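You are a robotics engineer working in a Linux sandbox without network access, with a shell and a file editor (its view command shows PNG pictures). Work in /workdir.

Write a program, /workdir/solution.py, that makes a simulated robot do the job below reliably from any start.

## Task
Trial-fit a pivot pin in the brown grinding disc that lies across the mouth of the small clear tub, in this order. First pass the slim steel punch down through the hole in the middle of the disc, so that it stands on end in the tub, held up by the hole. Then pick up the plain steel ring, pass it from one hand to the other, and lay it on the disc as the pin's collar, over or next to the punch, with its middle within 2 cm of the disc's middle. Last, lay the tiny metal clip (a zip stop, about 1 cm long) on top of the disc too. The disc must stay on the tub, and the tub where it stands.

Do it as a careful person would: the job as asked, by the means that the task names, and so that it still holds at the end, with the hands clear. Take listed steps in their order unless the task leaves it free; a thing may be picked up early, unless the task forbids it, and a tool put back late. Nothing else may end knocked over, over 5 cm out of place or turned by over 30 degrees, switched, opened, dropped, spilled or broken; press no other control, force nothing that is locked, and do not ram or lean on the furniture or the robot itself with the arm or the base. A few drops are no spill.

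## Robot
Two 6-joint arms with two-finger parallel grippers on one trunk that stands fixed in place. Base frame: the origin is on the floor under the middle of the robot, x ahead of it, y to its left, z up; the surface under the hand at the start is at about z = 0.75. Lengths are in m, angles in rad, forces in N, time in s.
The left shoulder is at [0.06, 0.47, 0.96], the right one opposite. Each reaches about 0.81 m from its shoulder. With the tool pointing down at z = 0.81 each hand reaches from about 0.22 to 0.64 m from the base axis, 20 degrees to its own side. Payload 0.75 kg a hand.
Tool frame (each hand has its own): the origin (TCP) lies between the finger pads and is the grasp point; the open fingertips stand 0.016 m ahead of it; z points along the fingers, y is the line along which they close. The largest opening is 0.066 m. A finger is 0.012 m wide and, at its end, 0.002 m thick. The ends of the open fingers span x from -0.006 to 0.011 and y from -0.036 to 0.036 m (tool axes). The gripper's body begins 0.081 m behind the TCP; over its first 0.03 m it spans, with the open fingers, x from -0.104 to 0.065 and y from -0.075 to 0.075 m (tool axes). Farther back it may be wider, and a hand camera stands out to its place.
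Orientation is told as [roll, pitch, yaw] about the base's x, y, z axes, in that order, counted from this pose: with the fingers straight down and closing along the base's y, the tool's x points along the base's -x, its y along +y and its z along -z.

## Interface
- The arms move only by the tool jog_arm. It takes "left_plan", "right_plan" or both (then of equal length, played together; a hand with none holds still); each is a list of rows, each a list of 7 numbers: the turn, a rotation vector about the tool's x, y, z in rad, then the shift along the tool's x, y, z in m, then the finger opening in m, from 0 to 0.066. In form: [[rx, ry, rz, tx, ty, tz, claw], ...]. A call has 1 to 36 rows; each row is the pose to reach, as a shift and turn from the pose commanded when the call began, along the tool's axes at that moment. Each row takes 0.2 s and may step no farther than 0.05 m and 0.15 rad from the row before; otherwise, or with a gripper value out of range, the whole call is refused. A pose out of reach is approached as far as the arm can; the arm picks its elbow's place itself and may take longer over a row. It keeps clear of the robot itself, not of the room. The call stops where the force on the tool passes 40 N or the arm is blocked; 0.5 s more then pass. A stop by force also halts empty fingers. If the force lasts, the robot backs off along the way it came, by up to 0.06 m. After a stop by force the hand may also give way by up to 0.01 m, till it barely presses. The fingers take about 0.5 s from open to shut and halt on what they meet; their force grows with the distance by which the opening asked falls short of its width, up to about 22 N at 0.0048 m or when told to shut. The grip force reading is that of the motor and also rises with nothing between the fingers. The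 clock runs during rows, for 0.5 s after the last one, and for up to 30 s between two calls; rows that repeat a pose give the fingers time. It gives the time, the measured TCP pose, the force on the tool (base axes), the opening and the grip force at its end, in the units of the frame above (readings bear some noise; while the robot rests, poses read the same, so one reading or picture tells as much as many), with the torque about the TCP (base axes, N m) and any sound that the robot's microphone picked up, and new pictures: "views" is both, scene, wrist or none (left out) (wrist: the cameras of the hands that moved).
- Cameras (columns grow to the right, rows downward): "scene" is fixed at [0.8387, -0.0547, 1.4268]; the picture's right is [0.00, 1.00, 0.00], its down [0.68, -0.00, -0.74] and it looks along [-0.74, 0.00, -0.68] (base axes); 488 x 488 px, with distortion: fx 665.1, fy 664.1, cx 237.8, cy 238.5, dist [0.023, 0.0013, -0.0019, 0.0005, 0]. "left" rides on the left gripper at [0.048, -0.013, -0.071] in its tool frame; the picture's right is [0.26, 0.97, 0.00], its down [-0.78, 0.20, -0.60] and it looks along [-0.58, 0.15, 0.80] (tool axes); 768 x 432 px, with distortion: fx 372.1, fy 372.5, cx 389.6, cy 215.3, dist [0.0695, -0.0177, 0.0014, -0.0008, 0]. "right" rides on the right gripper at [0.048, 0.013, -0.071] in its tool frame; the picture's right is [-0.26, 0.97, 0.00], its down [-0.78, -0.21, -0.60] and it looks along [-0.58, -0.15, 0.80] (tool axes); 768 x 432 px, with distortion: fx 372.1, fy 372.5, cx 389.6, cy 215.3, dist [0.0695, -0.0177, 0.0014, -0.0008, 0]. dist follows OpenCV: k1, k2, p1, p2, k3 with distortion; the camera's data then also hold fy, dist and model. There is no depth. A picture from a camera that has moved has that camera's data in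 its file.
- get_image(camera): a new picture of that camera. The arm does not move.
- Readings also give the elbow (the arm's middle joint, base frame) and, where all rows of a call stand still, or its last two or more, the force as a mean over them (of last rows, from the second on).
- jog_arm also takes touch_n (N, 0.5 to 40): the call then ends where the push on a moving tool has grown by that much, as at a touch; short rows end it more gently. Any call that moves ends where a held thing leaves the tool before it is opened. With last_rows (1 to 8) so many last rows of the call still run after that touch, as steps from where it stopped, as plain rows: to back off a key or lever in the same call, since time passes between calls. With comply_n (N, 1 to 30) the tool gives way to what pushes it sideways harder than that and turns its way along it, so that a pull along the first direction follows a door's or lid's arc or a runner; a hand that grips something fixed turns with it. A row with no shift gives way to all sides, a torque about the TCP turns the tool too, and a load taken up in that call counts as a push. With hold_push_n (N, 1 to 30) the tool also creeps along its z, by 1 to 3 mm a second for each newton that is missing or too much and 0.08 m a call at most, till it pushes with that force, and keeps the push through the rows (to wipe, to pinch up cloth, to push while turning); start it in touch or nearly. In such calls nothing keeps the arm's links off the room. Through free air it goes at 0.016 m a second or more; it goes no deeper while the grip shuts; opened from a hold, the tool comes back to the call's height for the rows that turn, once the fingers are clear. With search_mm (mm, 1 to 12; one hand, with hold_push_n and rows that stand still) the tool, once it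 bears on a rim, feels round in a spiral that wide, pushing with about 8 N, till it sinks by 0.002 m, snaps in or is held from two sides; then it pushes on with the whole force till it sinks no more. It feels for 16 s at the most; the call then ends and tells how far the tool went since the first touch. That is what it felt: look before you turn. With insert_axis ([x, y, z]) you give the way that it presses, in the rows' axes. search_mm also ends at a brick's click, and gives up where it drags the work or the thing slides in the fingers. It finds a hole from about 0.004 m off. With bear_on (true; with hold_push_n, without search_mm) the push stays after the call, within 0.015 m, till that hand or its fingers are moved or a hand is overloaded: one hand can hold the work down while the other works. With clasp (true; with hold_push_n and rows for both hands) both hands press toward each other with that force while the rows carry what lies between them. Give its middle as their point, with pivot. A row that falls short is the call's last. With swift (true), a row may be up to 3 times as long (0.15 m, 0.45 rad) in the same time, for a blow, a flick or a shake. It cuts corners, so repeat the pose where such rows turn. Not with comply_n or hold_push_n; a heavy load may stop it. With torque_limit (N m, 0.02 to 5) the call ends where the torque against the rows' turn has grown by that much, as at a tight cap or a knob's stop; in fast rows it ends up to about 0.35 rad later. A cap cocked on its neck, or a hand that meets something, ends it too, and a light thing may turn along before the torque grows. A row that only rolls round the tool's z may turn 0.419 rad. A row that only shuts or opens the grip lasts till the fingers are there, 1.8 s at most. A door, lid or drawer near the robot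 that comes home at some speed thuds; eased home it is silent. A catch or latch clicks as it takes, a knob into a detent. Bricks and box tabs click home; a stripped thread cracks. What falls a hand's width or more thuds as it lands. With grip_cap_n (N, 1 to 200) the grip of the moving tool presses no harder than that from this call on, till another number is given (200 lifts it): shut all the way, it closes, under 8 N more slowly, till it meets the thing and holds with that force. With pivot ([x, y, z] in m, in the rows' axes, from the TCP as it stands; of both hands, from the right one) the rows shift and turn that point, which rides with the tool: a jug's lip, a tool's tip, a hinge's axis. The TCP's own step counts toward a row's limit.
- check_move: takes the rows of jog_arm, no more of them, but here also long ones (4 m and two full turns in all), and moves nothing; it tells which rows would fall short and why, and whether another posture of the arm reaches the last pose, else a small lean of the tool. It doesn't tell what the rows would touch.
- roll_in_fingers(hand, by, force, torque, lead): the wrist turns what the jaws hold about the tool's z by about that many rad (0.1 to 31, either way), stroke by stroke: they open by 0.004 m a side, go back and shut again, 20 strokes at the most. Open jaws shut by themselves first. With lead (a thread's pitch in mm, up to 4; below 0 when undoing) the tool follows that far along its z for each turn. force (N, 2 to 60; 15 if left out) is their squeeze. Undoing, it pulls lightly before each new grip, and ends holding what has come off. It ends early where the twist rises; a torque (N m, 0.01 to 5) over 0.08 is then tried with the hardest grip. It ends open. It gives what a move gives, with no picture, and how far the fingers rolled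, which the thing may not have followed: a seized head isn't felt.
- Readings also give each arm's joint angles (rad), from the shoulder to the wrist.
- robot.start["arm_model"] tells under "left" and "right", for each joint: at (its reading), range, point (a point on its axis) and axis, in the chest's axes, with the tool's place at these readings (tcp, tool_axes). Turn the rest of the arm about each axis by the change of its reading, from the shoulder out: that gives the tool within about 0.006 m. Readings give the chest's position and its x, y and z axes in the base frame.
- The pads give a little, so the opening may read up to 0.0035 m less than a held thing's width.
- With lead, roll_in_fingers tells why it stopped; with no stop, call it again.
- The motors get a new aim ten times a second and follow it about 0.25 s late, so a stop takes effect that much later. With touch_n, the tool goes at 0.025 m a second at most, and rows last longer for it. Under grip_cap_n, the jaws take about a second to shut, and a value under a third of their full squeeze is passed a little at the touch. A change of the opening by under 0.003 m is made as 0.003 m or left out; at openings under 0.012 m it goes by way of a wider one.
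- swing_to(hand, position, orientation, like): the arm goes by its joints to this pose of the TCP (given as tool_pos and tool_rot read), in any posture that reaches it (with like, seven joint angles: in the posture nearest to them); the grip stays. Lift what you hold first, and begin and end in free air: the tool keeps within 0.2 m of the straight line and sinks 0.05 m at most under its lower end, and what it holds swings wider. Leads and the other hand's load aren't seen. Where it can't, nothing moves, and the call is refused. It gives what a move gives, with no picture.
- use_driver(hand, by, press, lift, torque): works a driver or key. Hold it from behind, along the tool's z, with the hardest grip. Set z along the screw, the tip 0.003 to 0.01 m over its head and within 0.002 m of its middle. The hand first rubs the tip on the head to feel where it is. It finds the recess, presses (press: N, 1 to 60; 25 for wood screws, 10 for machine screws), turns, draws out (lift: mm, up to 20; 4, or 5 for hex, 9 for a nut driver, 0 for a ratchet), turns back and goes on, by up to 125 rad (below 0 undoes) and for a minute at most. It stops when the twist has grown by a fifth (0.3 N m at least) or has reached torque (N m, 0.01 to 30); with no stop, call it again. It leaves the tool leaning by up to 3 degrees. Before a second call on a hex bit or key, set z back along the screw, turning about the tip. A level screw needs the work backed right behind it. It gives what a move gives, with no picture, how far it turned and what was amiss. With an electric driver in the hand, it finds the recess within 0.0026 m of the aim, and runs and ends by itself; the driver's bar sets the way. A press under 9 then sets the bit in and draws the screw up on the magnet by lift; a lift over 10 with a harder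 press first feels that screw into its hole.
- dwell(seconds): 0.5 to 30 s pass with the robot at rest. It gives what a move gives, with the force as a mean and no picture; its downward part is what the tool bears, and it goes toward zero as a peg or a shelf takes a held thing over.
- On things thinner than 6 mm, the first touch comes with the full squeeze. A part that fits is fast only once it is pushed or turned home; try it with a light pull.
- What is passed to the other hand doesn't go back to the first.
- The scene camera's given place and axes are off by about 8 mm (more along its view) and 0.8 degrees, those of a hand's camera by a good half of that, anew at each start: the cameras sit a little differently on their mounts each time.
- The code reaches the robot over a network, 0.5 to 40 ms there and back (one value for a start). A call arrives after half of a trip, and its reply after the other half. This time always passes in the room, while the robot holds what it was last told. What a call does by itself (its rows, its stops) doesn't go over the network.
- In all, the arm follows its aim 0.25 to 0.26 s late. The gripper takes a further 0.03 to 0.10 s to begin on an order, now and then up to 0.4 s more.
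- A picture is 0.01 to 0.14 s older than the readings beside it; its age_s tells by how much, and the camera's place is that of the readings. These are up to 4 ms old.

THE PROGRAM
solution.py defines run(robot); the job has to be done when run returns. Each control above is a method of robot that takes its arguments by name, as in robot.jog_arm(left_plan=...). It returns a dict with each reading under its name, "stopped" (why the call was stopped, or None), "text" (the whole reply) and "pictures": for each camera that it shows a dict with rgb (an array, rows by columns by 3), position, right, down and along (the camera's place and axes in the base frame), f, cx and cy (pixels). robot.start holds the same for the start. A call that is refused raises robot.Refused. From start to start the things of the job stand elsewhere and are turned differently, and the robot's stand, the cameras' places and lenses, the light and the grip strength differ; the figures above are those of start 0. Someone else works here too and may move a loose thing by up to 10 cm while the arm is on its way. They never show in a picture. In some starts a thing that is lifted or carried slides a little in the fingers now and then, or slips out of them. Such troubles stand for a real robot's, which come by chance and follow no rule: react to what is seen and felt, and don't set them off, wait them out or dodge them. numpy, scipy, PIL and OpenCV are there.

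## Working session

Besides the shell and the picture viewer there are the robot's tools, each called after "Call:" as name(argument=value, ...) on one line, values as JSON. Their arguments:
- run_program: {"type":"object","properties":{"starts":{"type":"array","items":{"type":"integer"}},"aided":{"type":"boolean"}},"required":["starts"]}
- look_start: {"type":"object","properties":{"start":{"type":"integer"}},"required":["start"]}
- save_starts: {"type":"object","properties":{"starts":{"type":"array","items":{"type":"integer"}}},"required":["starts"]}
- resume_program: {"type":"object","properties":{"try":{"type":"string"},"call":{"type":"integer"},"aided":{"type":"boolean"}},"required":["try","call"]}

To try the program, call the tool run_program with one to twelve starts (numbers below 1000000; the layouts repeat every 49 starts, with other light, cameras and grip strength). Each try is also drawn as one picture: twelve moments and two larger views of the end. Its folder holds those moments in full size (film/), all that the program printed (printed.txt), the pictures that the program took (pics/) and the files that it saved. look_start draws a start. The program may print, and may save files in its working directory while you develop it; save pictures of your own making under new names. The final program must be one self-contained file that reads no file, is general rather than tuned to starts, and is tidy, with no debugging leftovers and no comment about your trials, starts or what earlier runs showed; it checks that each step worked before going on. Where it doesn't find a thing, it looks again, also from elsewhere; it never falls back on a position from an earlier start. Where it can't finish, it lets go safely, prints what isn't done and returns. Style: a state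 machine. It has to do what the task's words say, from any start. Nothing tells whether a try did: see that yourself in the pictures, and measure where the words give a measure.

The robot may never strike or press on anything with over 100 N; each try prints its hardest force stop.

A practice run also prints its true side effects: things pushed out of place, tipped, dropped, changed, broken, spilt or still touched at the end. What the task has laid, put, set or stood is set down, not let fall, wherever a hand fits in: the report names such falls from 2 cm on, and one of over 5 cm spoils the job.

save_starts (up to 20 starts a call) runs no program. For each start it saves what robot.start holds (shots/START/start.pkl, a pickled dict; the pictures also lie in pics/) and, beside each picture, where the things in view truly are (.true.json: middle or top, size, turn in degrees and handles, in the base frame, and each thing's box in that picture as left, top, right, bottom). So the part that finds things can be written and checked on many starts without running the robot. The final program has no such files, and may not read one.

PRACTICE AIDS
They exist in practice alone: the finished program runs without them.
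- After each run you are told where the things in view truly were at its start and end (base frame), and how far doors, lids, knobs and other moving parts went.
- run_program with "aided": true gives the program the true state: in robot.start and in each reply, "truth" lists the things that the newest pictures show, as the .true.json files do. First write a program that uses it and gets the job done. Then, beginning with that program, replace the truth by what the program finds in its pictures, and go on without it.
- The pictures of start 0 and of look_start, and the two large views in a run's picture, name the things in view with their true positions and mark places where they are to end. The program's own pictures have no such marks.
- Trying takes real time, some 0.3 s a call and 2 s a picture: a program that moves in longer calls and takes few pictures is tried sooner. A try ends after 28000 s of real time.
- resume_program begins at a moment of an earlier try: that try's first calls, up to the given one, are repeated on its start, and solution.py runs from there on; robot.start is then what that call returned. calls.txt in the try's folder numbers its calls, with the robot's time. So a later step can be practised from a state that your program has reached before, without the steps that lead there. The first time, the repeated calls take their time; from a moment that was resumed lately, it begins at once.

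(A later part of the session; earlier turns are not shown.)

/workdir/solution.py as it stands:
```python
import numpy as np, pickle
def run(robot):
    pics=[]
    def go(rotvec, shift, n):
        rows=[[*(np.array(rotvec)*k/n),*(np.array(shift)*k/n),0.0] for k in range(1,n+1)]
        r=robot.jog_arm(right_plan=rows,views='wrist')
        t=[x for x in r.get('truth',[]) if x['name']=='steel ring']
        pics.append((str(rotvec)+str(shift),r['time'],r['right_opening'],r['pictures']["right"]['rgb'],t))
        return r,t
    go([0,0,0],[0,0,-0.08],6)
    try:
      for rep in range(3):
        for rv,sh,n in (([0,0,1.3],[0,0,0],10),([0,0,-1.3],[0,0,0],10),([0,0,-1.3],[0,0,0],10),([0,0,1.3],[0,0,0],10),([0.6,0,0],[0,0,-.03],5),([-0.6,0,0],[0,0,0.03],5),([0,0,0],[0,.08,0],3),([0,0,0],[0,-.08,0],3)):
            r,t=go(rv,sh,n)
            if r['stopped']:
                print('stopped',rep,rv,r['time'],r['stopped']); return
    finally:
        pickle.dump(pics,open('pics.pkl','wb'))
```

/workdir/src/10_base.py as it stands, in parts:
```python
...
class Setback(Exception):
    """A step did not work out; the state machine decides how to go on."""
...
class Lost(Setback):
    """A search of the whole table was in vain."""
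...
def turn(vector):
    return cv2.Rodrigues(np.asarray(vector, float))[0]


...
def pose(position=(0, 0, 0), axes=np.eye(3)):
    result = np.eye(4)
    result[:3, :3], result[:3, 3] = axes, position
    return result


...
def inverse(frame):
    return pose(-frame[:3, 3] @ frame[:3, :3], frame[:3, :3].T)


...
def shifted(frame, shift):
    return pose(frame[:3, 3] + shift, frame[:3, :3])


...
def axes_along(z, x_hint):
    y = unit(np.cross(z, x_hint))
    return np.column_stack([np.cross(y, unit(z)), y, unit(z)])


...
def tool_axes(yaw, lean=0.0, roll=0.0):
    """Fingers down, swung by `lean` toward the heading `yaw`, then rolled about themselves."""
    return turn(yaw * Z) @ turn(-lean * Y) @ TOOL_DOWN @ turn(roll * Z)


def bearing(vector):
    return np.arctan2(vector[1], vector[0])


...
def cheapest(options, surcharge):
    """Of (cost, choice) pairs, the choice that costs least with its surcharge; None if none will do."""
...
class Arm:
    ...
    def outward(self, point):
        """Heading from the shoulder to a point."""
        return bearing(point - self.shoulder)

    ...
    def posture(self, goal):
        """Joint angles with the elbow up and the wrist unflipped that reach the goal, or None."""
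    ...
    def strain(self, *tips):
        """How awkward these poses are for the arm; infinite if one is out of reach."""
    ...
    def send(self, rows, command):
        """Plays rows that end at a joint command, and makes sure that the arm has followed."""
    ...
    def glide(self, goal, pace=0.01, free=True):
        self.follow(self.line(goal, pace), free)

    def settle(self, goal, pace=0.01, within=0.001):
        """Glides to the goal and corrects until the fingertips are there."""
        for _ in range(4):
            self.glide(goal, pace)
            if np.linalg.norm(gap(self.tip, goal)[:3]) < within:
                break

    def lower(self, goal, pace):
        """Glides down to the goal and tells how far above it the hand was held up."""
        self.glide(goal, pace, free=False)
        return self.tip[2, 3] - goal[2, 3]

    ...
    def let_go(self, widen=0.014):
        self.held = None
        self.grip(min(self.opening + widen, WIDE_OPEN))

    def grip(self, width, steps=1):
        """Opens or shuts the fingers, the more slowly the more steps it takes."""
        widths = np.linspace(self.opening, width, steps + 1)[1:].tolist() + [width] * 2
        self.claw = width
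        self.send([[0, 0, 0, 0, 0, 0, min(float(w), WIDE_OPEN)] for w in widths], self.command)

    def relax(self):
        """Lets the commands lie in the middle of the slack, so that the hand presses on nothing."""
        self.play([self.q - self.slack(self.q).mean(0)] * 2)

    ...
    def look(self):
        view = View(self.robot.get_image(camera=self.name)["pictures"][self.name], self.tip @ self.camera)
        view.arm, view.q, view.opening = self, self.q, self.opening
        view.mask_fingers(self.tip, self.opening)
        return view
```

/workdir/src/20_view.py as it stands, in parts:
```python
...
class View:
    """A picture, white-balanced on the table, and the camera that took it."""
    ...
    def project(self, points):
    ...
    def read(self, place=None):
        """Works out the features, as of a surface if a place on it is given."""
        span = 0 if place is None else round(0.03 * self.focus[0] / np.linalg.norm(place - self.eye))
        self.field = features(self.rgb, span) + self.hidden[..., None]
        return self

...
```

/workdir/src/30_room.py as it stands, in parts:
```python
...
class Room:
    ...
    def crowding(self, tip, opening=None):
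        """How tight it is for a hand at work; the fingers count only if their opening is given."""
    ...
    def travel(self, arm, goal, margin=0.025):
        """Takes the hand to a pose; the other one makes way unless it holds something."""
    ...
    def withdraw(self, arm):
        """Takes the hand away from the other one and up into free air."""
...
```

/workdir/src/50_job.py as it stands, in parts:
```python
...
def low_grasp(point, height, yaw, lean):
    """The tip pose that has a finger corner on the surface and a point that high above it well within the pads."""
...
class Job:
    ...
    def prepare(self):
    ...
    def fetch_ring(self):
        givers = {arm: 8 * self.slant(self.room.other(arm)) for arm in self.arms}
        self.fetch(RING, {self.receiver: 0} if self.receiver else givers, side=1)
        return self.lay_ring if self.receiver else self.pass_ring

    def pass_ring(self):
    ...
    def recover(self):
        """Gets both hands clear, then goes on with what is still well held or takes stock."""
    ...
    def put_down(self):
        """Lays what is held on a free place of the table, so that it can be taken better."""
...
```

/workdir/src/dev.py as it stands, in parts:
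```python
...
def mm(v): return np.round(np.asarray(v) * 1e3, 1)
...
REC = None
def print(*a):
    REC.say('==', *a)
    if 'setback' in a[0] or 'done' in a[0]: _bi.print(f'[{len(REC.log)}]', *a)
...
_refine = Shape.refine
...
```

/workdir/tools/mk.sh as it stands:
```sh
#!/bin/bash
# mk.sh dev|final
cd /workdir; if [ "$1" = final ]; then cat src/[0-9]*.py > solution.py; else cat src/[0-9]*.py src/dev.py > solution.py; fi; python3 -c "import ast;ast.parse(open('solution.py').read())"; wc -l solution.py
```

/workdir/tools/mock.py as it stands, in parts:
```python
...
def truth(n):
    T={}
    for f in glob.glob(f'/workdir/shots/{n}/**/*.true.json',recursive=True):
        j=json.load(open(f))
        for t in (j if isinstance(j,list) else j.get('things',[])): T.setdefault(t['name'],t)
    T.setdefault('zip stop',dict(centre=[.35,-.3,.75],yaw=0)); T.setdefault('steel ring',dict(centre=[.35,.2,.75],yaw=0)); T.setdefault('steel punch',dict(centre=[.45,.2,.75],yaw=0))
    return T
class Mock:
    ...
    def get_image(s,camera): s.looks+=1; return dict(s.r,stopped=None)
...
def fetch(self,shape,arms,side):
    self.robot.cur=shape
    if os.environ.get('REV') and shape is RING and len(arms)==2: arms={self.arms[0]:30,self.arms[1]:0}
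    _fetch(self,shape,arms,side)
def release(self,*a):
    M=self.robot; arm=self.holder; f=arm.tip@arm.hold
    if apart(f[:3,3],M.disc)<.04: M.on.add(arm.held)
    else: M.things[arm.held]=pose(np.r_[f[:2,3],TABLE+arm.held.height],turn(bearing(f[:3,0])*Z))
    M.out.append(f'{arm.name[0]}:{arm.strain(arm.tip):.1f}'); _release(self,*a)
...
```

View /workdir/view/m.png

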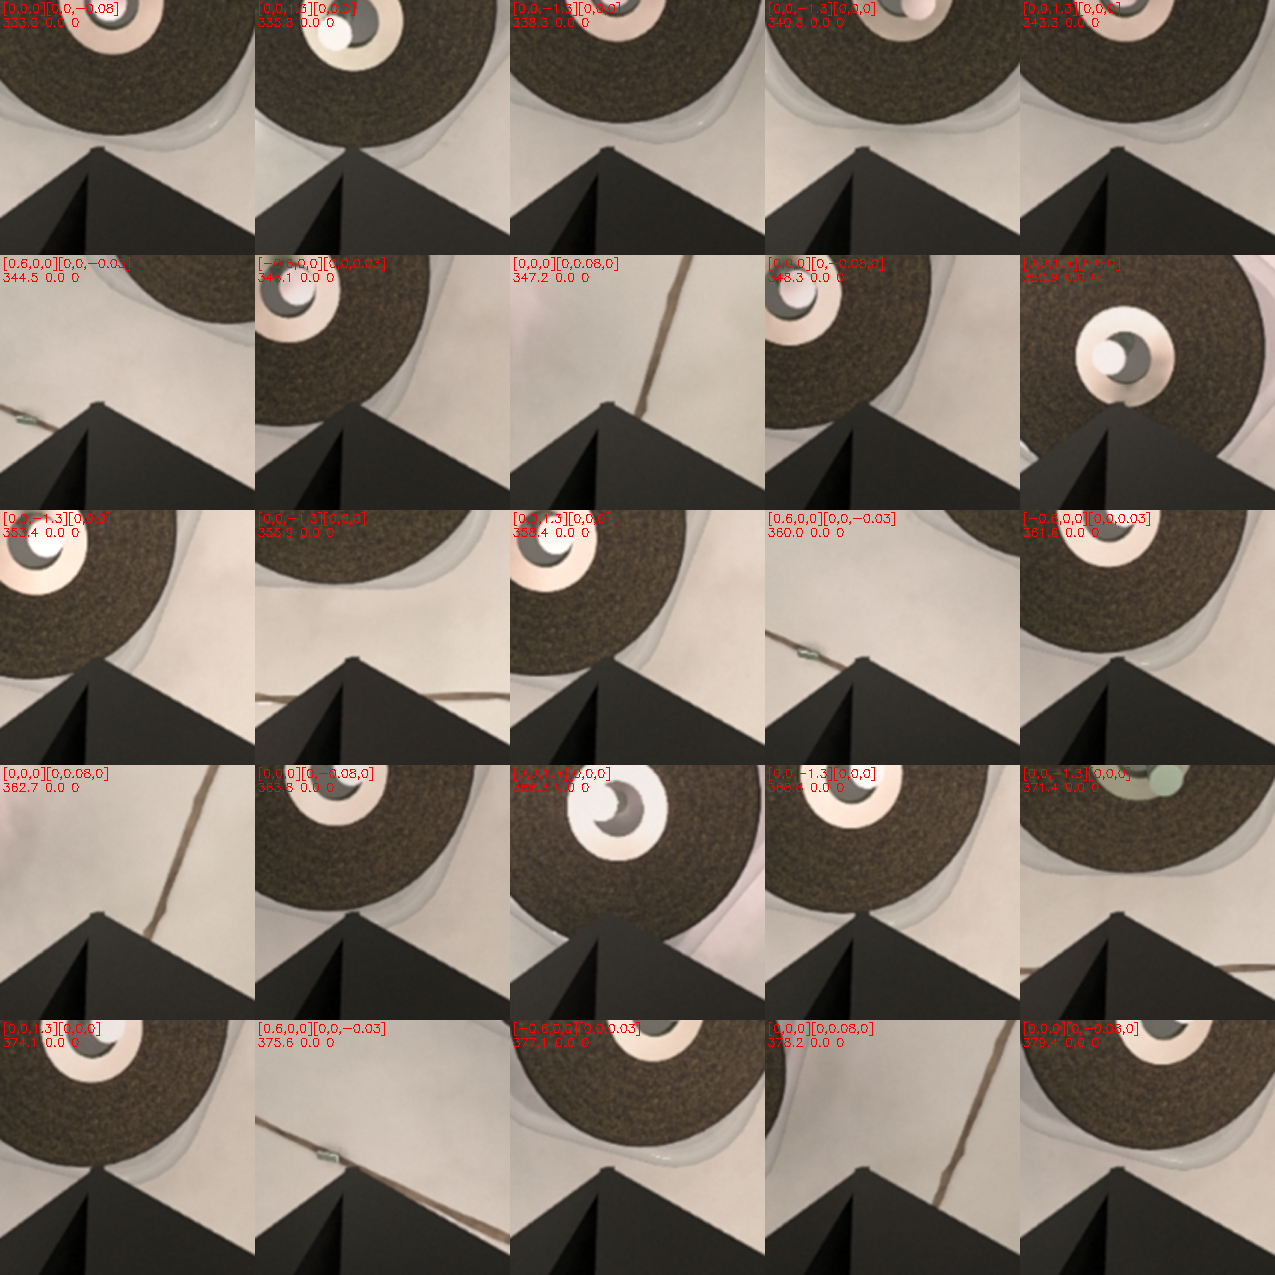

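```bash
cd /workdir; cat > exp/creep.py <<'EOF'

def ring_px(arm, crops, tag):
    v = View(arm.robot.get_image(camera=arm.name)["pictures"][arm.name], arm.camera); v.read()
    f, s = _refine(RING, [v], arm.hold, [0.004, 0.0015, 0, 0.1, 0.4, 0], 3000, 0.02)
    c = np.int32(v.project(arm.hold[:3, 3]))
    crops.append((tag, np.uint8(np.clip(v.rgb[max(c[1]-60,0):c[1]+60, c[0]-75:c[0]+75]*200,0,255))))
    return v.project(f[:3, 3]), s
def experiment(job):
    job.prepare(); arm = job.arms[0]; crops = []
    try:
      for squeeze in (8, 200, 4):
        RING.squeeze = squeeze
        for attempt in range(1):
            try:
                job.fetch(RING, {arm: 0}, 1)
                base = pose([0.44, 0.2, 0.80], tool_axes(arm.outward(np.array([.44, .2, 0]))))
                q = arm.posture(base); 
                b2 = max((pose(base[:3,3], turn(y*Z) @ base[:3,:3]) for y in np.arange(-3.1,3.1,.1)), key=lambda t: -abs(arm.posture(t)[5]) if arm.posture(t) is not None else -9)
                p0, s = ring_px(arm, crops, 'lift'); out = [f'F{squeeze} open {mm(arm.opening)} hold {mm(arm.hold[:3,3])} s{s:.2f}']
                def note(tag):
                    nonlocal p0
                    p, s = ring_px(arm, crops, tag); out.append(f'{tag}{np.round(p - p0, 1)}'.replace(' ]',']').replace('[ ','[')); p0 = p
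                def rows(rv, sh, n):
                    arm.send([[*(np.array(rv)*k/n), *(np.array(sh)*k/n), 0.0] for k in list(range(1,n+1))+list(range(n-1,-1,-1))], arm.command)
                tag = 'go'; arm.glide(b2, 0.005); note(tag)
                for rep in range(2):
                    for tag, rv, sh, n in (('rest',[0,0,0],[0,0,0],17), ('y',[0,0,0],[0,.09,0],3), ('x',[0,0,0],[.06,0,0],2), ('z',[0,0,0],[0,0,-.09],3),
                                       ('slowroll',[0,0,.6],[0,0,0],17), ('rx',[.48,0,0],[0,0,-.02],4), ('ry',[0,.48,0],[0,0,-.02],4),
                                       ('roll+',[0,0,1.3],[0,0,0],10), ('roll-',[0,0,-1.3],[0,0,0],10)):
                        rows(rv, sh, n); note(tag)
                job.put_down()
            except Setback as e:
                out.append(f'LOST in {tag}: {str(e)[30:60]}'); job.recover()
                if job.holder: job.put_down()
            _bi.print(' '.join(out))
    finally: _pickle.dump(crops, open('crops.pkl', 'wb'))
Job.run = experiment
EOF
tools/mk.sh dev; cat exp/creep.py >> solution.py
```

```text
1716 solution.py
```

Call:
run_program(starts=[3,12], aided=true)

```text
start 3: the program ran to its end; ended at 401 s after 168 calls; force stops 0; side effects: none; picture: runs/021_start3/film.png
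truly, at the start (base frame, m): steel punch middle [0.423, 0.138, 0.754], turned -73.0 degrees; small lidded tub middle [0.374, -0.06, 0.774], turned -90.0 degrees; steel ring middle [0.505, 0.193, 0.752], turned -34.0 degrees; grinding disc middle [0.374, -0.06, 0.8], turned -90.0 degrees; zip stop middle [0.513, -0.294, 0.751], turned -63.0 degrees; left lid clip middle [0.604, -0.338, 0.798], turned to -0.0 degrees (shut 0.0, open 100.0); lid middle [0.444, -0.48, 0.847], turned -90.0 degrees; lid middle [0.294, -0.47, 0.758], turned -90.0 degrees; parts jar middle [0.444, -0.48, 0.797], turned -90.0 degrees; lid middle [0.604, -0.425, 0.809], turned -90.0 degrees
truly, at the end (base frame, m): steel punch middle [0.423, 0.138, 0.754], turned -73.0 degrees; small lidded tub middle [0.374, -0.06, 0.774], turned -90.0 degrees; steel ring middle [0.44, 0.183, 0.752], turned 21.0 degrees; grinding disc middle [0.374, -0.06, 0.8], turned -90.0 degrees; zip stop middle [0.513, -0.294, 0.751], turned -63.0 degrees; lid middle [0.444, -0.48, 0.847], turned -90.0 degrees; lid middle [0.294, -0.47, 0.758], turned -90.0 degrees; parts jar middle [0.444, -0.48, 0.797], turned -90.0 degrees; lid middle [0.604, -0.425, 0.809], turned -90.0 degrees; left lid clip middle [0.604, -0.338, 0.798], turned to -0.0 degrees (shut 0.0, open 100.0); right lid clip middle [0.604, -0.512, 0.798], turned to -0.0 degrees (shut 0.0, open 100.0); clip-lid box middle [0.604, -0.425, 0.78], turned -90.0 degrees; open gusset bag middle [0.74, -0.11, 0.778]; steel weighing dish middle [0.864, 0.05, 0.767], turned -90.0 degrees
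truly, parts that move: left lid clip turns from 0 (shut) to 100 (open) degrees: -0 at the start, -0 to -0 on the way, -0 at the end; right lid clip turns from 0 (shut) to 100 (open) degrees: -0 at the start, -0 to -0 on the way, -0 at the end
F8 open 21.4 hold [0.  0.  0.3] s0.70 go[-0.  -0.1] rest[0.1 0.1] y[0.  -0.1] x[-0.   0.2] z[-0.  -0.1] slowroll[-0.  -0.1] LOST in rx: ped in row 6 (left hand): the 
F200 open 21.2 hold [-0.1  0.   0.4] s0.69 go[0.1 0.1] rest[0. 0.] y[0.1 0.] LOST in x: ped in row 4 (left hand): the 
F4 open 22.3 hold [-0.2  0.   0.4] s0.70 go[0.  -0.1] rest[-0.1 -0.] y[0. -0.] x[0.1 -0.1] z[0.2 -0.1] slowroll[-0.1  0.1] rx[0.2 -0.5] ry[0.2 -0.1] roll+[-0.1  0.] roll-[-0.  -0.1] rest[-0.   0.1] y[-0.  0.] x[0.  0.1] z[0. 0.] slowroll[0.  -0.1] rx[-0.1 -0.6] ry[0.2 0.] roll+[0. -0.] roll-[0. -0.]
calls 168 looks 28 time 401.1 cpu 26

start 12: the program ran to its end; ended at 456 s after 201 calls; force stops 0; side effects: none; picture: runs/021_start12/film.png
truly, at the start (base frame, m): steel punch middle [0.416, 0.164, 0.754], turned -97.0 degrees; small lidded tub middle [0.41, -0.092, 0.774], turned -90.0 degrees; steel ring middle [0.466, 0.071, 0.752], turned 38.0 degrees; grinding disc middle [0.41, -0.092, 0.8], turned -90.0 degrees; zip stop middle [0.35, -0.249, 0.751], turned -162.0 degrees; lid middle [0.48, -0.512, 0.847], turned -90.0 degrees; lid middle [0.33, -0.502, 0.758], turned -90.0 degrees; left lid clip middle [0.64, -0.37, 0.798], turned to -0.0 degrees (shut 0.0, open 100.0); parts jar middle [0.48, -0.512, 0.797], turned -90.0 degrees
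truly, at the end (base frame, m): steel punch middle [0.416, 0.164, 0.754], turned -97.0 degrees; small lidded tub middle [0.41, -0.092, 0.774], turned -90.0 degrees; steel ring middle [0.432, 0.283, 0.752], turned -52.0 degrees; grinding disc middle [0.41, -0.092, 0.8], turned -90.0 degrees; zip stop middle [0.35, -0.249, 0.751], turned -162.0 degrees; lid middle [0.48, -0.512, 0.847], turned -90.0 degrees; lid middle [0.33, -0.502, 0.758], turned -90.0 degrees; parts jar middle [0.48, -0.512, 0.797], turned -90.0 degrees; lid middle [0.64, -0.457, 0.809], turned -90.0 degrees; left lid clip middle [0.64, -0.37, 0.798], turned to -0.0 degrees (shut 0.0, open 100.0); clip-lid box middle [0.64, -0.457, 0.78], turned -90.0 degrees; right lid clip middle [0.64, -0.544, 0.798], turned to -0.0 degrees (shut 0.0, open 100.0); open gusset bag middle [0.74, -0.11, 0.778]
truly, parts that move: left lid clip turns from 0 (shut) to 100 (open) degrees: -0 at the start, -0 to -0 on the way, -0 at the end; right lid clip turns from 0 (shut) to 100 (open) degrees: -0 at the start, -0 to -0 on the way, -0 at the end
F8 open 21.8 hold [3.3 0.  2. ] s0.70 go[-0.  -0.6] rest[0.2 0.2] y[0.  0.1] x[-0.1  0.] z[0.1 0.] slowroll[0.  -0.1] rx[-0.2 -0.5] ry[0.  -0.1] roll+[0.2 0.1] roll-[-0. -0.] rest[0.  0.1] y[-0.1  0.] x[0.1 0.1] z[0.3 -0.1] slowroll[-0.1 -0.1] rx[-0.3 -0.4] ry[0.4 -0.3] LOST in roll+: ped in row 7 (left hand): the 
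F200 open 21.4 hold [-0.6  0.   1.1] s0.68 go[-0.1  0.] rest[-0.1 -0.1] y[0.1 0.1] x[-0.  0.] z[0.  -0.1] slowroll[0.1 -0.] rx[-0.9 -0.5] ry[-0.1 -2.5] roll+[-0.   0.1] roll-[0.1 0.] rest[-0.1 -0.] LOST in y: ped in row 6 (left hand): the 
F4 open 21.8 hold [0.9 0.  2.2] s0.64 go[-1.  -0.1] rest[0.1 0.1] y[0.1 -2.8] x[1. 3.] z[-0.1 -0.2] slowroll[-0.9 -0.2] rx[0.4 -2.7] ry[-0.2 -0.8] roll+[0.3 0.] roll-[0. 0.] rest[0.2 0.1] y[-0.3  0.1] x[0.6 0.7] z[0.2 2.2] slowroll[-0.3 -2.2] rx[-0.6 -0.9] ry[0.  -0.5] LOST in roll+: ped in row 20 (left hand): the
calls 201 looks 28 time 455.7 cpu 33
```

```bash
cd /workdir; cat > exp/creep2.py <<'EOF'

_grasps = grasps
WALL = False
def grasps(shape, frame):
    if shape is RING and WALL:
        for yaw in np.arange(0, 2 * np.pi, np.pi / 10):
            yield 0, low_grasp(frame[:3, 3], shape.height, yaw, 0.0) @ pose(0.0087 * Y), 0.015
    else:
        for c, t, o in _grasps(shape, frame): yield c + 50 * (1 + t[2, 2]), t, o
def experiment(job):
    global WALL
    job.prepare()
    for shape, wall, squeeze, scale in PLAN:
        arm = job.arms[shape is CLIP]
        shape.squeeze = squeeze; WALL = wall; RING.widths = (0.002, 0.012) if wall else (0.0185, 0.025); out = [f'{shape.name} wall={wall} F{squeeze} x{scale}']; t0 = REC.t; tag = 'fetch'
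        try:
            job.fetch(shape, {arm: 0}, arm.side)
            P = np.array([0.43, 0.2 * arm.side + (shape is CLIP) * -0.03, 0.775])
            base = pose(P, tool_axes(arm.outward(P)))
            b2 = max((pose(P, turn(y*Z) @ base[:3,:3]) for y in np.arange(-3.1,3.1,.1)), key=lambda t: -abs(arm.posture(t)[5]) if arm.posture(t) is not None else -9)
            tag = 'go'; arm.glide(shifted(b2, .04 * Z), 0.005); arm.glide(b2, .005); t0 = REC.t; out.append(f'open {mm(arm.opening)}'); tag = 'shake'
            for rep in range(10):
                k = np.arange(1, 37)[:, None] / 36 * 2 * np.pi
                rows = np.sin(k * [2, 3, 1, 3, 2, 4, 0]) * [.12, .1, .6, .025, .04, 0, 0] * scale
                arm.send(rows.tolist(), arm.command)
            out.append(f'held {REC.t - t0:.0f} s open {mm(arm.opening)}')
            job.put_down()
        except Setback as e:
            out.append(f'LOST in {tag} after {REC.t - t0:.0f} s: {str(e)[-90:-45]}'); job.recover()
            if job.holder: job.put_down()
        _bi.print(' '.join(out))
PLAN = [(RING, False, 200, 1), (RING, True, 200, 1), (RING, False, 8, .3), (RING, True, 8, 1), (RING, False, 3, 1), (RING, False, 200, .3), (CLIP, False, 200, 1)]
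Job.run = experiment
EOF
tools/mk.sh dev; cat exp/creep2.py >> solution.py
```

```text
1716 solution.py
```

Call:
run_program(starts=[3,12], aided=true)

```text
start 3: the program ran to its end; ended at 651 s after 214 calls; force stops 0; side effects: steel ring was dropped, not set down; picture: runs/022_start3/film.png
truly, at the start (base frame, m): steel punch middle [0.423, 0.138, 0.754], turned -73.0 degrees; small lidded tub middle [0.374, -0.06, 0.774], turned -90.0 degrees; steel ring middle [0.505, 0.193, 0.752], turned -34.0 degrees; grinding disc middle [0.374, -0.06, 0.8], turned -90.0 degrees; zip stop middle [0.513, -0.294, 0.751], turned -63.0 degrees; left lid clip middle [0.604, -0.338, 0.798], turned to -0.0 degrees (shut 0.0, open 100.0); lid middle [0.444, -0.48, 0.847], turned -90.0 degrees; lid middle [0.294, -0.47, 0.758], turned -90.0 degrees; parts jar middle [0.444, -0.48, 0.797], turned -90.0 degrees; lid middle [0.604, -0.425, 0.809], turned -90.0 degrees
truly, at the end (base frame, m): steel punch middle [0.422, 0.138, 0.754], turned -73.0 degrees; small lidded tub middle [0.374, -0.06, 0.774], turned -90.0 degrees; steel ring middle [0.374, 0.282, 0.752], turned -119.0 degrees; grinding disc middle [0.374, -0.06, 0.8], turned -90.0 degrees; zip stop middle [0.609, -0.296, 0.751], turned -92.0 degrees; left lid clip middle [0.604, -0.338, 0.798], turned to -0.0 degrees (shut 0.0, open 100.0); lid middle [0.604, -0.425, 0.809], turned -90.0 degrees; clip-lid box middle [0.604, -0.425, 0.78], turned -90.0 degrees; lid middle [0.444, -0.48, 0.847], turned -90.0 degrees; parts jar middle [0.444, -0.48, 0.797], turned -90.0 degrees; right lid clip middle [0.604, -0.512, 0.798], turned to -0.0 degrees (shut 0.0, open 100.0); open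 gusset bag middle [0.74, -0.22, 0.778]; flour scoop middle [0.744, -0.41, 0.771], turned -90.0 degrees; lid middle [0.294, -0.47, 0.758], turned -90.0 degrees; open gusset bag middle [0.74, -0.11, 0.778]; yellow sorting tray middle [0.859, -0.141, 0.763], turned -90.0 degrees
truly, parts that move: left lid clip turns from 0 (shut) to 100 (open) degrees: -0 at the start, -0 to -0 on the way, -0 at the end; right lid clip turns from 0 (shut) to 100 (open) degrees: -0 at the start, -0 to -0 on the way, -0 at the end; stapler arm turns from 0 (shut) to 9 (open) degrees: -0 at the start, -0 to -0 on the way, -0 at the end
ring wall=False F200 x1 open 20.9 LOST in shake after 5 s: w 21 (left hand): the held thing left the too
ring wall=True F200 x1 open 5.3 LOST in shake after 45 s: w 24 (left hand): the held thing left the too
ring wall=False F8 x0.3 open 21.6 LOST in shake after 75 s: w 23 (left hand): the held thing left the too
ring wall=True F8 x1 open 3.7 LOST in shake after 34 s: w 10 (left hand): the held thing left the too
ring wall=False F3 x1 open 22.3 LOST in shake after 22 s: w 30 (left hand): the held thing left the too
ring wall=False F200 x0.3 LOST in go after 35 s: ow 7 (left hand): the held thing left the too
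clip wall=False F200 x1 LOST in fetch after 39 s: the fingers
calls 214 looks 43 time 650.8 cpu 28

start 12: the program ran to its end; ended at 930 s after 285 calls; force stops 0; side effects: none; picture: runs/022_start12/film.png
truly, at the start (base frame, m): steel punch middle [0.416, 0.164, 0.754], turned -97.0 degrees; small lidded tub middle [0.41, -0.092, 0.774], turned -90.0 degrees; steel ring middle [0.466, 0.071, 0.752], turned 38.0 degrees; grinding disc middle [0.41, -0.092, 0.8], turned -90.0 degrees; zip stop middle [0.35, -0.249, 0.751], turned -162.0 degrees; lid middle [0.48, -0.512, 0.847], turned -90.0 degrees; lid middle [0.33, -0.502, 0.758], turned -90.0 degrees; left lid clip middle [0.64, -0.37, 0.798], turned to -0.0 degrees (shut 0.0, open 100.0); parts jar middle [0.48, -0.512, 0.797], turned -90.0 degrees
truly, at the end (base frame, m): steel punch middle [0.352, 0.161, 0.754], turned -79.0 degrees; small lidded tub middle [0.41, -0.092, 0.774], turned -90.0 degrees; steel ring middle [0.41, 0.193, 0.752], turned -72.0 degrees; grinding disc middle [0.41, -0.092, 0.8], turned -90.0 degrees; zip stop middle [0.47, -0.25, 0.751], turned -151.0 degrees; left lid clip middle [0.64, -0.37, 0.798], turned to -0.0 degrees (shut 0.0, open 100.0); lid middle [0.64, -0.457, 0.809], turned -90.0 degrees; clip-lid box middle [0.64, -0.457, 0.78], turned -90.0 degrees; open gusset bag middle [0.74, -0.22, 0.778]; open gusset bag middle [0.74, -0.11, 0.778]; flour scoop middle [0.78, -0.442, 0.771], turned -90.0 degrees
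truly, parts that move: left lid clip turns from 0 (shut) to 100 (open) degrees: -0 at the start, -0 to -0 on the way, -0 at the end; right lid clip turns from 0 (shut) to 100 (open) degrees: -0 at the start, -0 to -0 on the way, -0 at the end
ring wall=False F200 x1 LOST in go after 51 s: w 15 (left hand): the held thing left the too
ring wall=True F200 x1 open 3.4 LOST in shake after 49 s: ow 9 (left hand): the held thing left the too
ring wall=False F8 x0.3 open 22.1 held 77 s open 22.1
ring wall=True F8 x1 open 6.1 held 77 s open 5.8
ring wall=False F3 x1 open 22.1 LOST in shake after 45 s: w 27 (left hand): the held thing left the too
ring wall=False F200 x0.3 open 21.4 LOST in shake after 22 s: w 31 (left hand): the held thing left the too
clip wall=False F200 x1 open 3.7 held 77 s open 3.7
calls 285 looks 52 time 930.1 cpu 37
```

```bash
cd /workdir; cat > exp/creep3.py <<'EOF'

def true_ring(job):
    t = REC.truth['steel ring']; off = np.r_[job.room.disc[:2] - REC.truth['grinding disc']['centre'][:2], 0]
    return pose(np.r_[(t['centre'] + off)[:2], TABLE + RING_WIRE], turn(np.radians(t['yaw']) * Z))
def pick(job, arm, press, squeeze, wall, lean=0.0):
    room = job.room; frame = true_ring(job)
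    opts = [(room.chance.uniform(0, .1), low_grasp(frame[:3, 3], RING_WIRE, yaw, lean)) for yaw in room.chance.uniform(0, 6.28, 60)]
    tip = cheapest(opts, lambda t: arm.strain(t, shifted(t, HOVER * Z)) + room.crowding(t, .038) + abs((arm.posture(t) if arm.posture(t) is not None else np.ones(6) * 9)[5]) * .2)
    if tip is None: raise Lost('unreachable')
    room.travel(arm, shifted(tip, HOVER * Z)); view = arm.look()
    seen, score = _refine(RING, [view.read(frame[:3, 3])], frame, [0.008, 0.008, 0, 0, 0, 0], 2500, 0.03)
    tip = shifted(tip, seen[:3, 3] - frame[:3, 3]) @ pose(0.0087 * wall * Y)
    arm.grip(0.015 if wall else 0.032); arm.settle(shifted(tip, 0.009 * Z), 0.008)
    for depth in (0.0025, 0.005):
        if arm.lower(shifted(tip, -depth * Z), 0.002) > 0.0012: break
    z0 = arm.tip[2, 3]
    if press == 0: arm.relax()
    elif press > 0.001: arm.lower(shifted(arm.tip, -press * Z), 0.002)
    arm.squeeze = squeeze; arm.grip(0, 6)
    if arm.opening < 0.002: raise Setback('missed' + ' ' * 80)
    arm.held, arm.hold = RING, inverse(arm.tip) @ pose(seen[:3, 3], axes_along(-Z, tip[:3, 0]))
    rel = (REC.truth['steel ring']['yaw'] - np.degrees(bearing(arm.tip[:3, 1]))) % 180
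    return f'open {mm(arm.opening)} z0 {mm(z0 - TABLE)} dz {mm(arm.tip[2, 3] - z0)} x {mm(arm.hold[0, 3])} rel {rel:.0f}'
def experiment(job):
    job.prepare(); arm = job.arms[0]; f = open('exp.txt', 'w')
    for name, press, squeeze, wall, scale in PLAN:
        out = [name]; t0 = REC.t; tag = 'fetch'
        try:
            out.append(pick(job, arm, press, squeeze, wall)); t0 = REC.t; tag = 'go'
            P = np.array([0.44, 0.2, 0.772])
            arm.glide(shifted(arm.tip, .015 * Z), .005, free=False); arm.glide(pose(P, arm.tip[:3, :3]), 0.008); tag = 'shake'
            for rep in range(7):
                k = np.arange(1, 37)[:, None] / 36 * 2 * np.pi
                rows = np.sin(k * [2, 3, 1, 3, 2, 4, 0]) * [.12, .1, .5, .025, .04, 0, 0] * scale
                arm.send(rows.tolist(), arm.command)
            out.append(f'held {REC.t - t0:.0f}')
            arm.lower(shifted(arm.tip, (TABLE + .003 - arm.tip[2, 3]) * Z), .004); arm.let_go()
        except Lost: break
        except Setback as e:
            out.append(f'LOST {REC.t - t0:.0f} {tag}' + ('' if 'left the tool' in str(e) else ' ' + str(e)[:90])); arm.held = None
        arm.grip(.04); job.room.withdraw(arm); job.robot.dwell(seconds=2)
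        _bi.print(' '.join(out), file=f, flush=True)
Job.run = experiment
EOF
tools/mk.sh dev; cat exp/creep3.py >> solution.py; cat >> solution.py <<'EOF'
PLAN = [('relax22', 0, 200, 0, .6), ('stay22', .001, 200, 0, .6), ('press22', .008, 200, 0, .6), ('rest22', 0, 200, 0, 0), ('relax8', 0, 8, 0, .6), ('press8', .008, 8, 0, .6)] * 4
EOF
```

```text
1716 solution.py
```

Call:
run_program(starts=[1,12], aided=true)

```text
start 1: the program ran to its end; ended at 1757 s after 545 calls; force stops 0; side effects: none; picture: runs/023_start1/film.png
truly, at the start (base frame, m): steel punch middle [0.384, 0.03, 0.754], turned -131.0 degrees; small lidded tub middle [0.366, -0.11, 0.774], turned -90.0 degrees; steel ring middle [0.473, 0.102, 0.752], turned 119.0 degrees; grinding disc middle [0.366, -0.11, 0.8], turned -90.0 degrees; zip stop middle [0.464, -0.238, 0.751], turned 156.0 degrees; lid middle [0.436, -0.53, 0.847], turned -90.0 degrees; left lid clip middle [0.596, -0.388, 0.798], turned to -0.0 degrees (shut 0.0, open 100.0); parts jar middle [0.436, -0.53, 0.797], turned -90.0 degrees; lid middle [0.286, -0.52, 0.758], turned -90.0 degrees; lid middle [0.596, -0.475, 0.809], turned -90.0 degrees
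truly, at the end (base frame, m): 
truly, parts that move: left lid clip turns from 0 (shut) to 100 (open) degrees: -0 at the start, -0 to -0 on the way, -0 at the end; right lid clip turns from 0 (shut) to 100 (open) degrees: -0 at the start, -0 to -0 on the way, -0 at the end
calls 545 looks 40 time 1757.0 cpu 15

start 12: the program ran to its end; ended at 129 s after 44 calls; force stops 0; side effects: none; picture: runs/023_start12/film.png
truly, at the start (base frame, m): steel punch middle [0.416, 0.164, 0.754], turned -97.0 degrees; small lidded tub middle [0.41, -0.092, 0.774], turned -90.0 degrees; steel ring middle [0.466, 0.071, 0.752], turned 38.0 degrees; grinding disc middle [0.41, -0.092, 0.8], turned -90.0 degrees; zip stop middle [0.35, -0.249, 0.751], turned -162.0 degrees; lid middle [0.48, -0.512, 0.847], turned -90.0 degrees; lid middle [0.33, -0.502, 0.758], turned -90.0 degrees; left lid clip middle [0.64, -0.37, 0.798], turned to -0.0 degrees (shut 0.0, open 100.0); parts jar middle [0.48, -0.512, 0.797], turned -90.0 degrees
truly, at the end (base frame, m): steel punch middle [0.416, 0.164, 0.754], turned -97.0 degrees; small lidded tub middle [0.41, -0.092, 0.774], turned -90.0 degrees; steel ring middle [0.466, 0.071, 0.752], turned 38.0 degrees; grinding disc middle [0.41, -0.092, 0.8], turned -90.0 degrees; zip stop middle [0.35, -0.249, 0.751], turned -162.0 degrees; lid middle [0.48, -0.512, 0.847], turned -90.0 degrees; lid middle [0.33, -0.502, 0.758], turned -90.0 degrees; parts jar middle [0.48, -0.512, 0.797], turned -90.0 degrees; lid middle [0.64, -0.457, 0.809], turned -90.0 degrees; left lid clip middle [0.64, -0.37, 0.798], turned to -0.0 degrees (shut 0.0, open 100.0); clip-lid box middle [0.64, -0.457, 0.78], turned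 -90.0 degrees; right lid clip middle [0.64, -0.544, 0.798], turned to -0.0 degrees (shut 0.0, open 100.0)
truly, parts that move: left lid clip turns from 0 (shut) to 100 (open) degrees: -0 at the start, -0 to -0 on the way, -0 at the end; right lid clip turns from 0 (shut) to 100 (open) degrees: -0 at the start, -0 to -0 on the way, -0 at the end
calls 44 looks 16 time 128.6 cpu 3
```

```bash
cd /workdir; cat runs/023*/exp.txt | sort -s -k1,1
```

```text
press22 open 21.2 z0 2.6 dz -0.2 x 0.6 rel 44 held 57
press22 open 21.2 z0 2.6 dz -0.0 x 2.1 rel 155 LOST 6 shake
press22 open 21.4 z0 2.6 dz 0.0 x 2.0 rel 176 LOST 8 shake
press22 open 20.9 z0 2.4 dz 0.1 x 4.3 rel 162 LOST 19 shake
press8 open 27.5 z0 2.5 dz -0.1 x -0.8 rel 68 held 58
press8 open 30.1 z0 2.5 dz 0.1 x 1.2 rel 6 held 59
press8 open 22.1 z0 2.7 dz 0.1 x 2.4 rel 38 LOST 40 shake
press8 open 30.1 z0 2.6 dz -0.2 x -0.8 rel 141 held 59
relax22 open 21.4 z0 2.4 dz 0.4 x -1.7 rel 71 LOST 49 shake
relax22 open 21.1 z0 2.6 dz 0.3 x 1.3 rel 60 LOST 28 shake
relax22 open 21.1 z0 2.5 dz 0.5 x 0.2 rel 15 LOST 8 shake
relax22 open 21.4 z0 2.7 dz 0.5 x 1.1 rel 38 held 57
relax8 open 22.0 z0 2.7 dz 0.2 x 1.6 rel 47 LOST 27 shake
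relax8 open 22.1 z0 2.4 dz 0.4 x -0.6 rel 103 LOST 23 shake
relax8 open 22.1 z0 2.9 dz 0.4 x 0.6 rel 3 LOST 43 shake
relax8 open 21.4 z0 2.8 dz 0.5 x -0.7 rel 15 LOST 20 shake
rest22 open 21.1 z0 2.6 dz 0.5 x 0.1 rel 53 held 57
rest22 open 21.4 z0 2.3 dz 0.5 x 0.1 rel 113 held 57
rest22 open 21.4 z0 2.7 dz 0.6 x 2.8 rel 4 held 57
rest22 open 21.4 z0 2.7 dz 0.6 x 0.5 rel 7 held 57
stay22 open 21.1 z0 2.9 dz 0.1 x 1.5 rel 161 LOST 21 shake
stay22 open 21.2 z0 2.7 dz 0.1 x 3.1 rel 152 held 58
stay22 open 21.2 z0 2.4 dz 0.2 x 0.8 rel 170 held 57
stay22 open 21.1 z0 2.5 dz 0.0 x 1.3 rel 55 LOST 17 shake
```

```bash
cd /workdir; cat > exp/creep4.py <<'EOF'

def experiment(job):
    job.prepare(); f = open('exp.txt', 'w'); crops = []
    try:
      for trial, squeeze in enumerate((8, 200)):
        RING.squeeze = squeeze; out = []
        for _ in range(5):
            try:
                job.receiver = None; job.fetch_ring(); job.pass_ring(); break
            except Setback as e:
                out.append('early ' + str(e)[-70:-40]); job.recover()
                if job.holder: job.put_down()
        arm = job.holder; P = np.array([0.43, 0.23 * arm.side, 0.785]); t0 = REC.t
        try:
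            b2 = min((pose(P, tool_axes(y)) for y in np.arange(-3.1,3.1,.1)), key=lambda t: abs(arm.posture(t)[5]) if arm.posture(t) is not None else 9)
            job.room.travel(arm, shifted(b2, .07 * Z)); arm.glide(b2, .008); p0 = None
            for rep in range(16):
                v = View(arm.robot.get_image(camera=arm.name)["pictures"][arm.name], arm.camera); v.read()
                fr, s = _refine(RING, [v], arm.hold, [0.006, 0.0015, 0, 0.1, 0.4, 0], 3000, 0.02); p = v.project(fr[:3, 3]); c = np.int32(v.project(arm.hold[:3, 3]))
                crops.append(('%d %.1f' % (rep, arm.opening * 1e3), np.uint8(np.clip(v.rgb[max(c[1]-70,0):c[1]+70, c[0]-80:c[0]+80]*200,0,255))))
                if p0 is not None: out.append('%.1f,%.1f' % tuple(p - p0))
                p0 = p
                k = np.arange(1, 37)[:, None] / 36 * 2 * np.pi
                arm.send((np.sin(k * [2, 3, 1, 3, 2, 4, 0]) * [.12, .1, .5, .025, .04, 0, 0] * .6).tolist(), arm.command)
            out.append(f'held {REC.t - t0:.0f} open {mm(arm.opening)}')
            arm.lower(shifted(arm.tip, (TABLE + .003 - arm.tip[2, 3]) * Z), .004); job.release(.07 * Z)
        except Setback as e:
            out.append(f'LOST {REC.t - t0:.0f}' + ('' if 'left the tool' in str(e) else ' ' + str(e)[:90])); job.recover()
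        _bi.print(squeeze, ' '.join(out))
    finally: _pickle.dump(crops, open('crops.pkl', 'wb'))
Job.run = experiment
EOF
tools/mk.sh dev; cat exp/creep4.py >> solution.py
```

```text
1716 solution.py
```

Call:
run_program(starts=[1,3], aided=true)

```text
start 1: the program ran to its end; ended at 361 s after 139 calls; force stops 0; side effects: steel ring was dropped, not set down; steel ring went back to the first hand; picture: runs/024_start1/film.png
truly, at the start (base frame, m): steel punch middle [0.384, 0.03, 0.754], turned -131.0 degrees; small lidded tub middle [0.366, -0.11, 0.774], turned -90.0 degrees; steel ring middle [0.473, 0.102, 0.752], turned 119.0 degrees; grinding disc middle [0.366, -0.11, 0.8], turned -90.0 degrees; zip stop middle [0.464, -0.238, 0.751], turned 156.0 degrees; lid middle [0.436, -0.53, 0.847], turned -90.0 degrees; left lid clip middle [0.596, -0.388, 0.798], turned to -0.0 degrees (shut 0.0, open 100.0); parts jar middle [0.436, -0.53, 0.797], turned -90.0 degrees; lid middle [0.286, -0.52, 0.758], turned -90.0 degrees; lid middle [0.596, -0.475, 0.809], turned -90.0 degrees
truly, at the end (base frame, m): steel punch middle [0.384, 0.03, 0.754], turned -131.0 degrees; small lidded tub middle [0.366, -0.11, 0.774], turned -90.0 degrees; steel ring middle [0.383, 0.072, 0.752], turned 172.0 degrees; grinding disc middle [0.366, -0.11, 0.8], turned -90.0 degrees; zip stop middle [0.464, -0.238, 0.751], turned 156.0 degrees; lid middle [0.436, -0.53, 0.847], turned -90.0 degrees; lid middle [0.286, -0.52, 0.758], turned -90.0 degrees; parts jar middle [0.436, -0.53, 0.797], turned -90.0 degrees; lid middle [0.596, -0.475, 0.809], turned -90.0 degrees; left lid clip middle [0.596, -0.388, 0.798], turned to -0.0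 degrees (shut 0.0, open 100.0); clip-lid box middle [0.596, -0.475, 0.78], turned -90.0 degrees; right lid clip middle [0.596, -0.562, 0.798], turned to -0.0 degrees (shut 0.0, open 100.0)
truly, parts that move: left lid clip turns from 0 (shut) to 100 (open) degrees: -0 at the start, -0 to -0 on the way, -0 at the end; right lid clip turns from 0 (shut) to 100 (open) degrees: -0 at the start, -0 to -0 on the way, -0 at the end
8 -0.5,-3.0 0.3,-0.7 -0.4,0.3 LOST 47
200 LOST 17
calls 139 looks 28 time 361.4 cpu 15

start 3: the program ran to its end; ended at 426 s after 160 calls; force stops 0; side effects: none; picture: runs/024_start3/film.png
truly, at the start (base frame, m): steel punch middle [0.423, 0.138, 0.754], turned -73.0 degrees; small lidded tub middle [0.374, -0.06, 0.774], turned -90.0 degrees; steel ring middle [0.505, 0.193, 0.752], turned -34.0 degrees; grinding disc middle [0.374, -0.06, 0.8], turned -90.0 degrees; zip stop middle [0.513, -0.294, 0.751], turned -63.0 degrees; left lid clip middle [0.604, -0.338, 0.798], turned to -0.0 degrees (shut 0.0, open 100.0); lid middle [0.444, -0.48, 0.847], turned -90.0 degrees; lid middle [0.294, -0.47, 0.758], turned -90.0 degrees; parts jar middle [0.444, -0.48, 0.797], turned -90.0 degrees; lid middle [0.604, -0.425, 0.809], turned -90.0 degrees
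truly, at the end (base frame, m): steel punch middle [0.423, 0.138, 0.754], turned -73.0 degrees; small lidded tub middle [0.374, -0.06, 0.774], turned -90.0 degrees; steel ring middle [0.417, -0.278, 0.752], turned 65.0 degrees; grinding disc middle [0.374, -0.06, 0.8], turned -90.0 degrees; left lid clip middle [0.604, -0.338, 0.798], turned to -0.0 degrees (shut 0.0, open 100.0); lid middle [0.444, -0.48, 0.847], turned -90.0 degrees; parts jar middle [0.444, -0.48, 0.797], turned -90.0 degrees; lid middle [0.604, -0.425, 0.809], turned -90.0 degrees; clip-lid box middle [0.604, -0.425, 0.78], turned -90.0 degrees; lid middle [0.294, -0.47, 0.758], turned -90.0 degrees; open gusset bag middle [0.74, -0.22, 0.778]; right lid clip middle [0.604, -0.512, 0.798], turned to -0.0 degrees (shut 0.0, open 100.0); open gusset bag middle [0.74, -0.11, 0.778]; flour scoop middle [0.744, -0.41, 0.771], turned -90.0 degrees; yellow sorting tray middle [0.859, -0.141, 0.763], turned -90.0 degrees
truly, parts that move: left lid clip turns from 0 (shut) to 100 (open) degrees: -0 at the start, -0 to -0 on the way, -0 at the end; right lid clip turns from 0 (shut) to 100 (open) degrees: -0 at the start, -0 to -0 on the way, -0 at the end; digital scale tare button slides from 0 (shut) to 2 (open) mm: -0 at the start, -0 to -0 on the way, -0 at the end
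8 0.7,-0.6 LOST 35
200 early e held thing left the tool; th -0.1,-0.1 LOST 32
calls 160 looks 34 time 425.7 cpu 22
```

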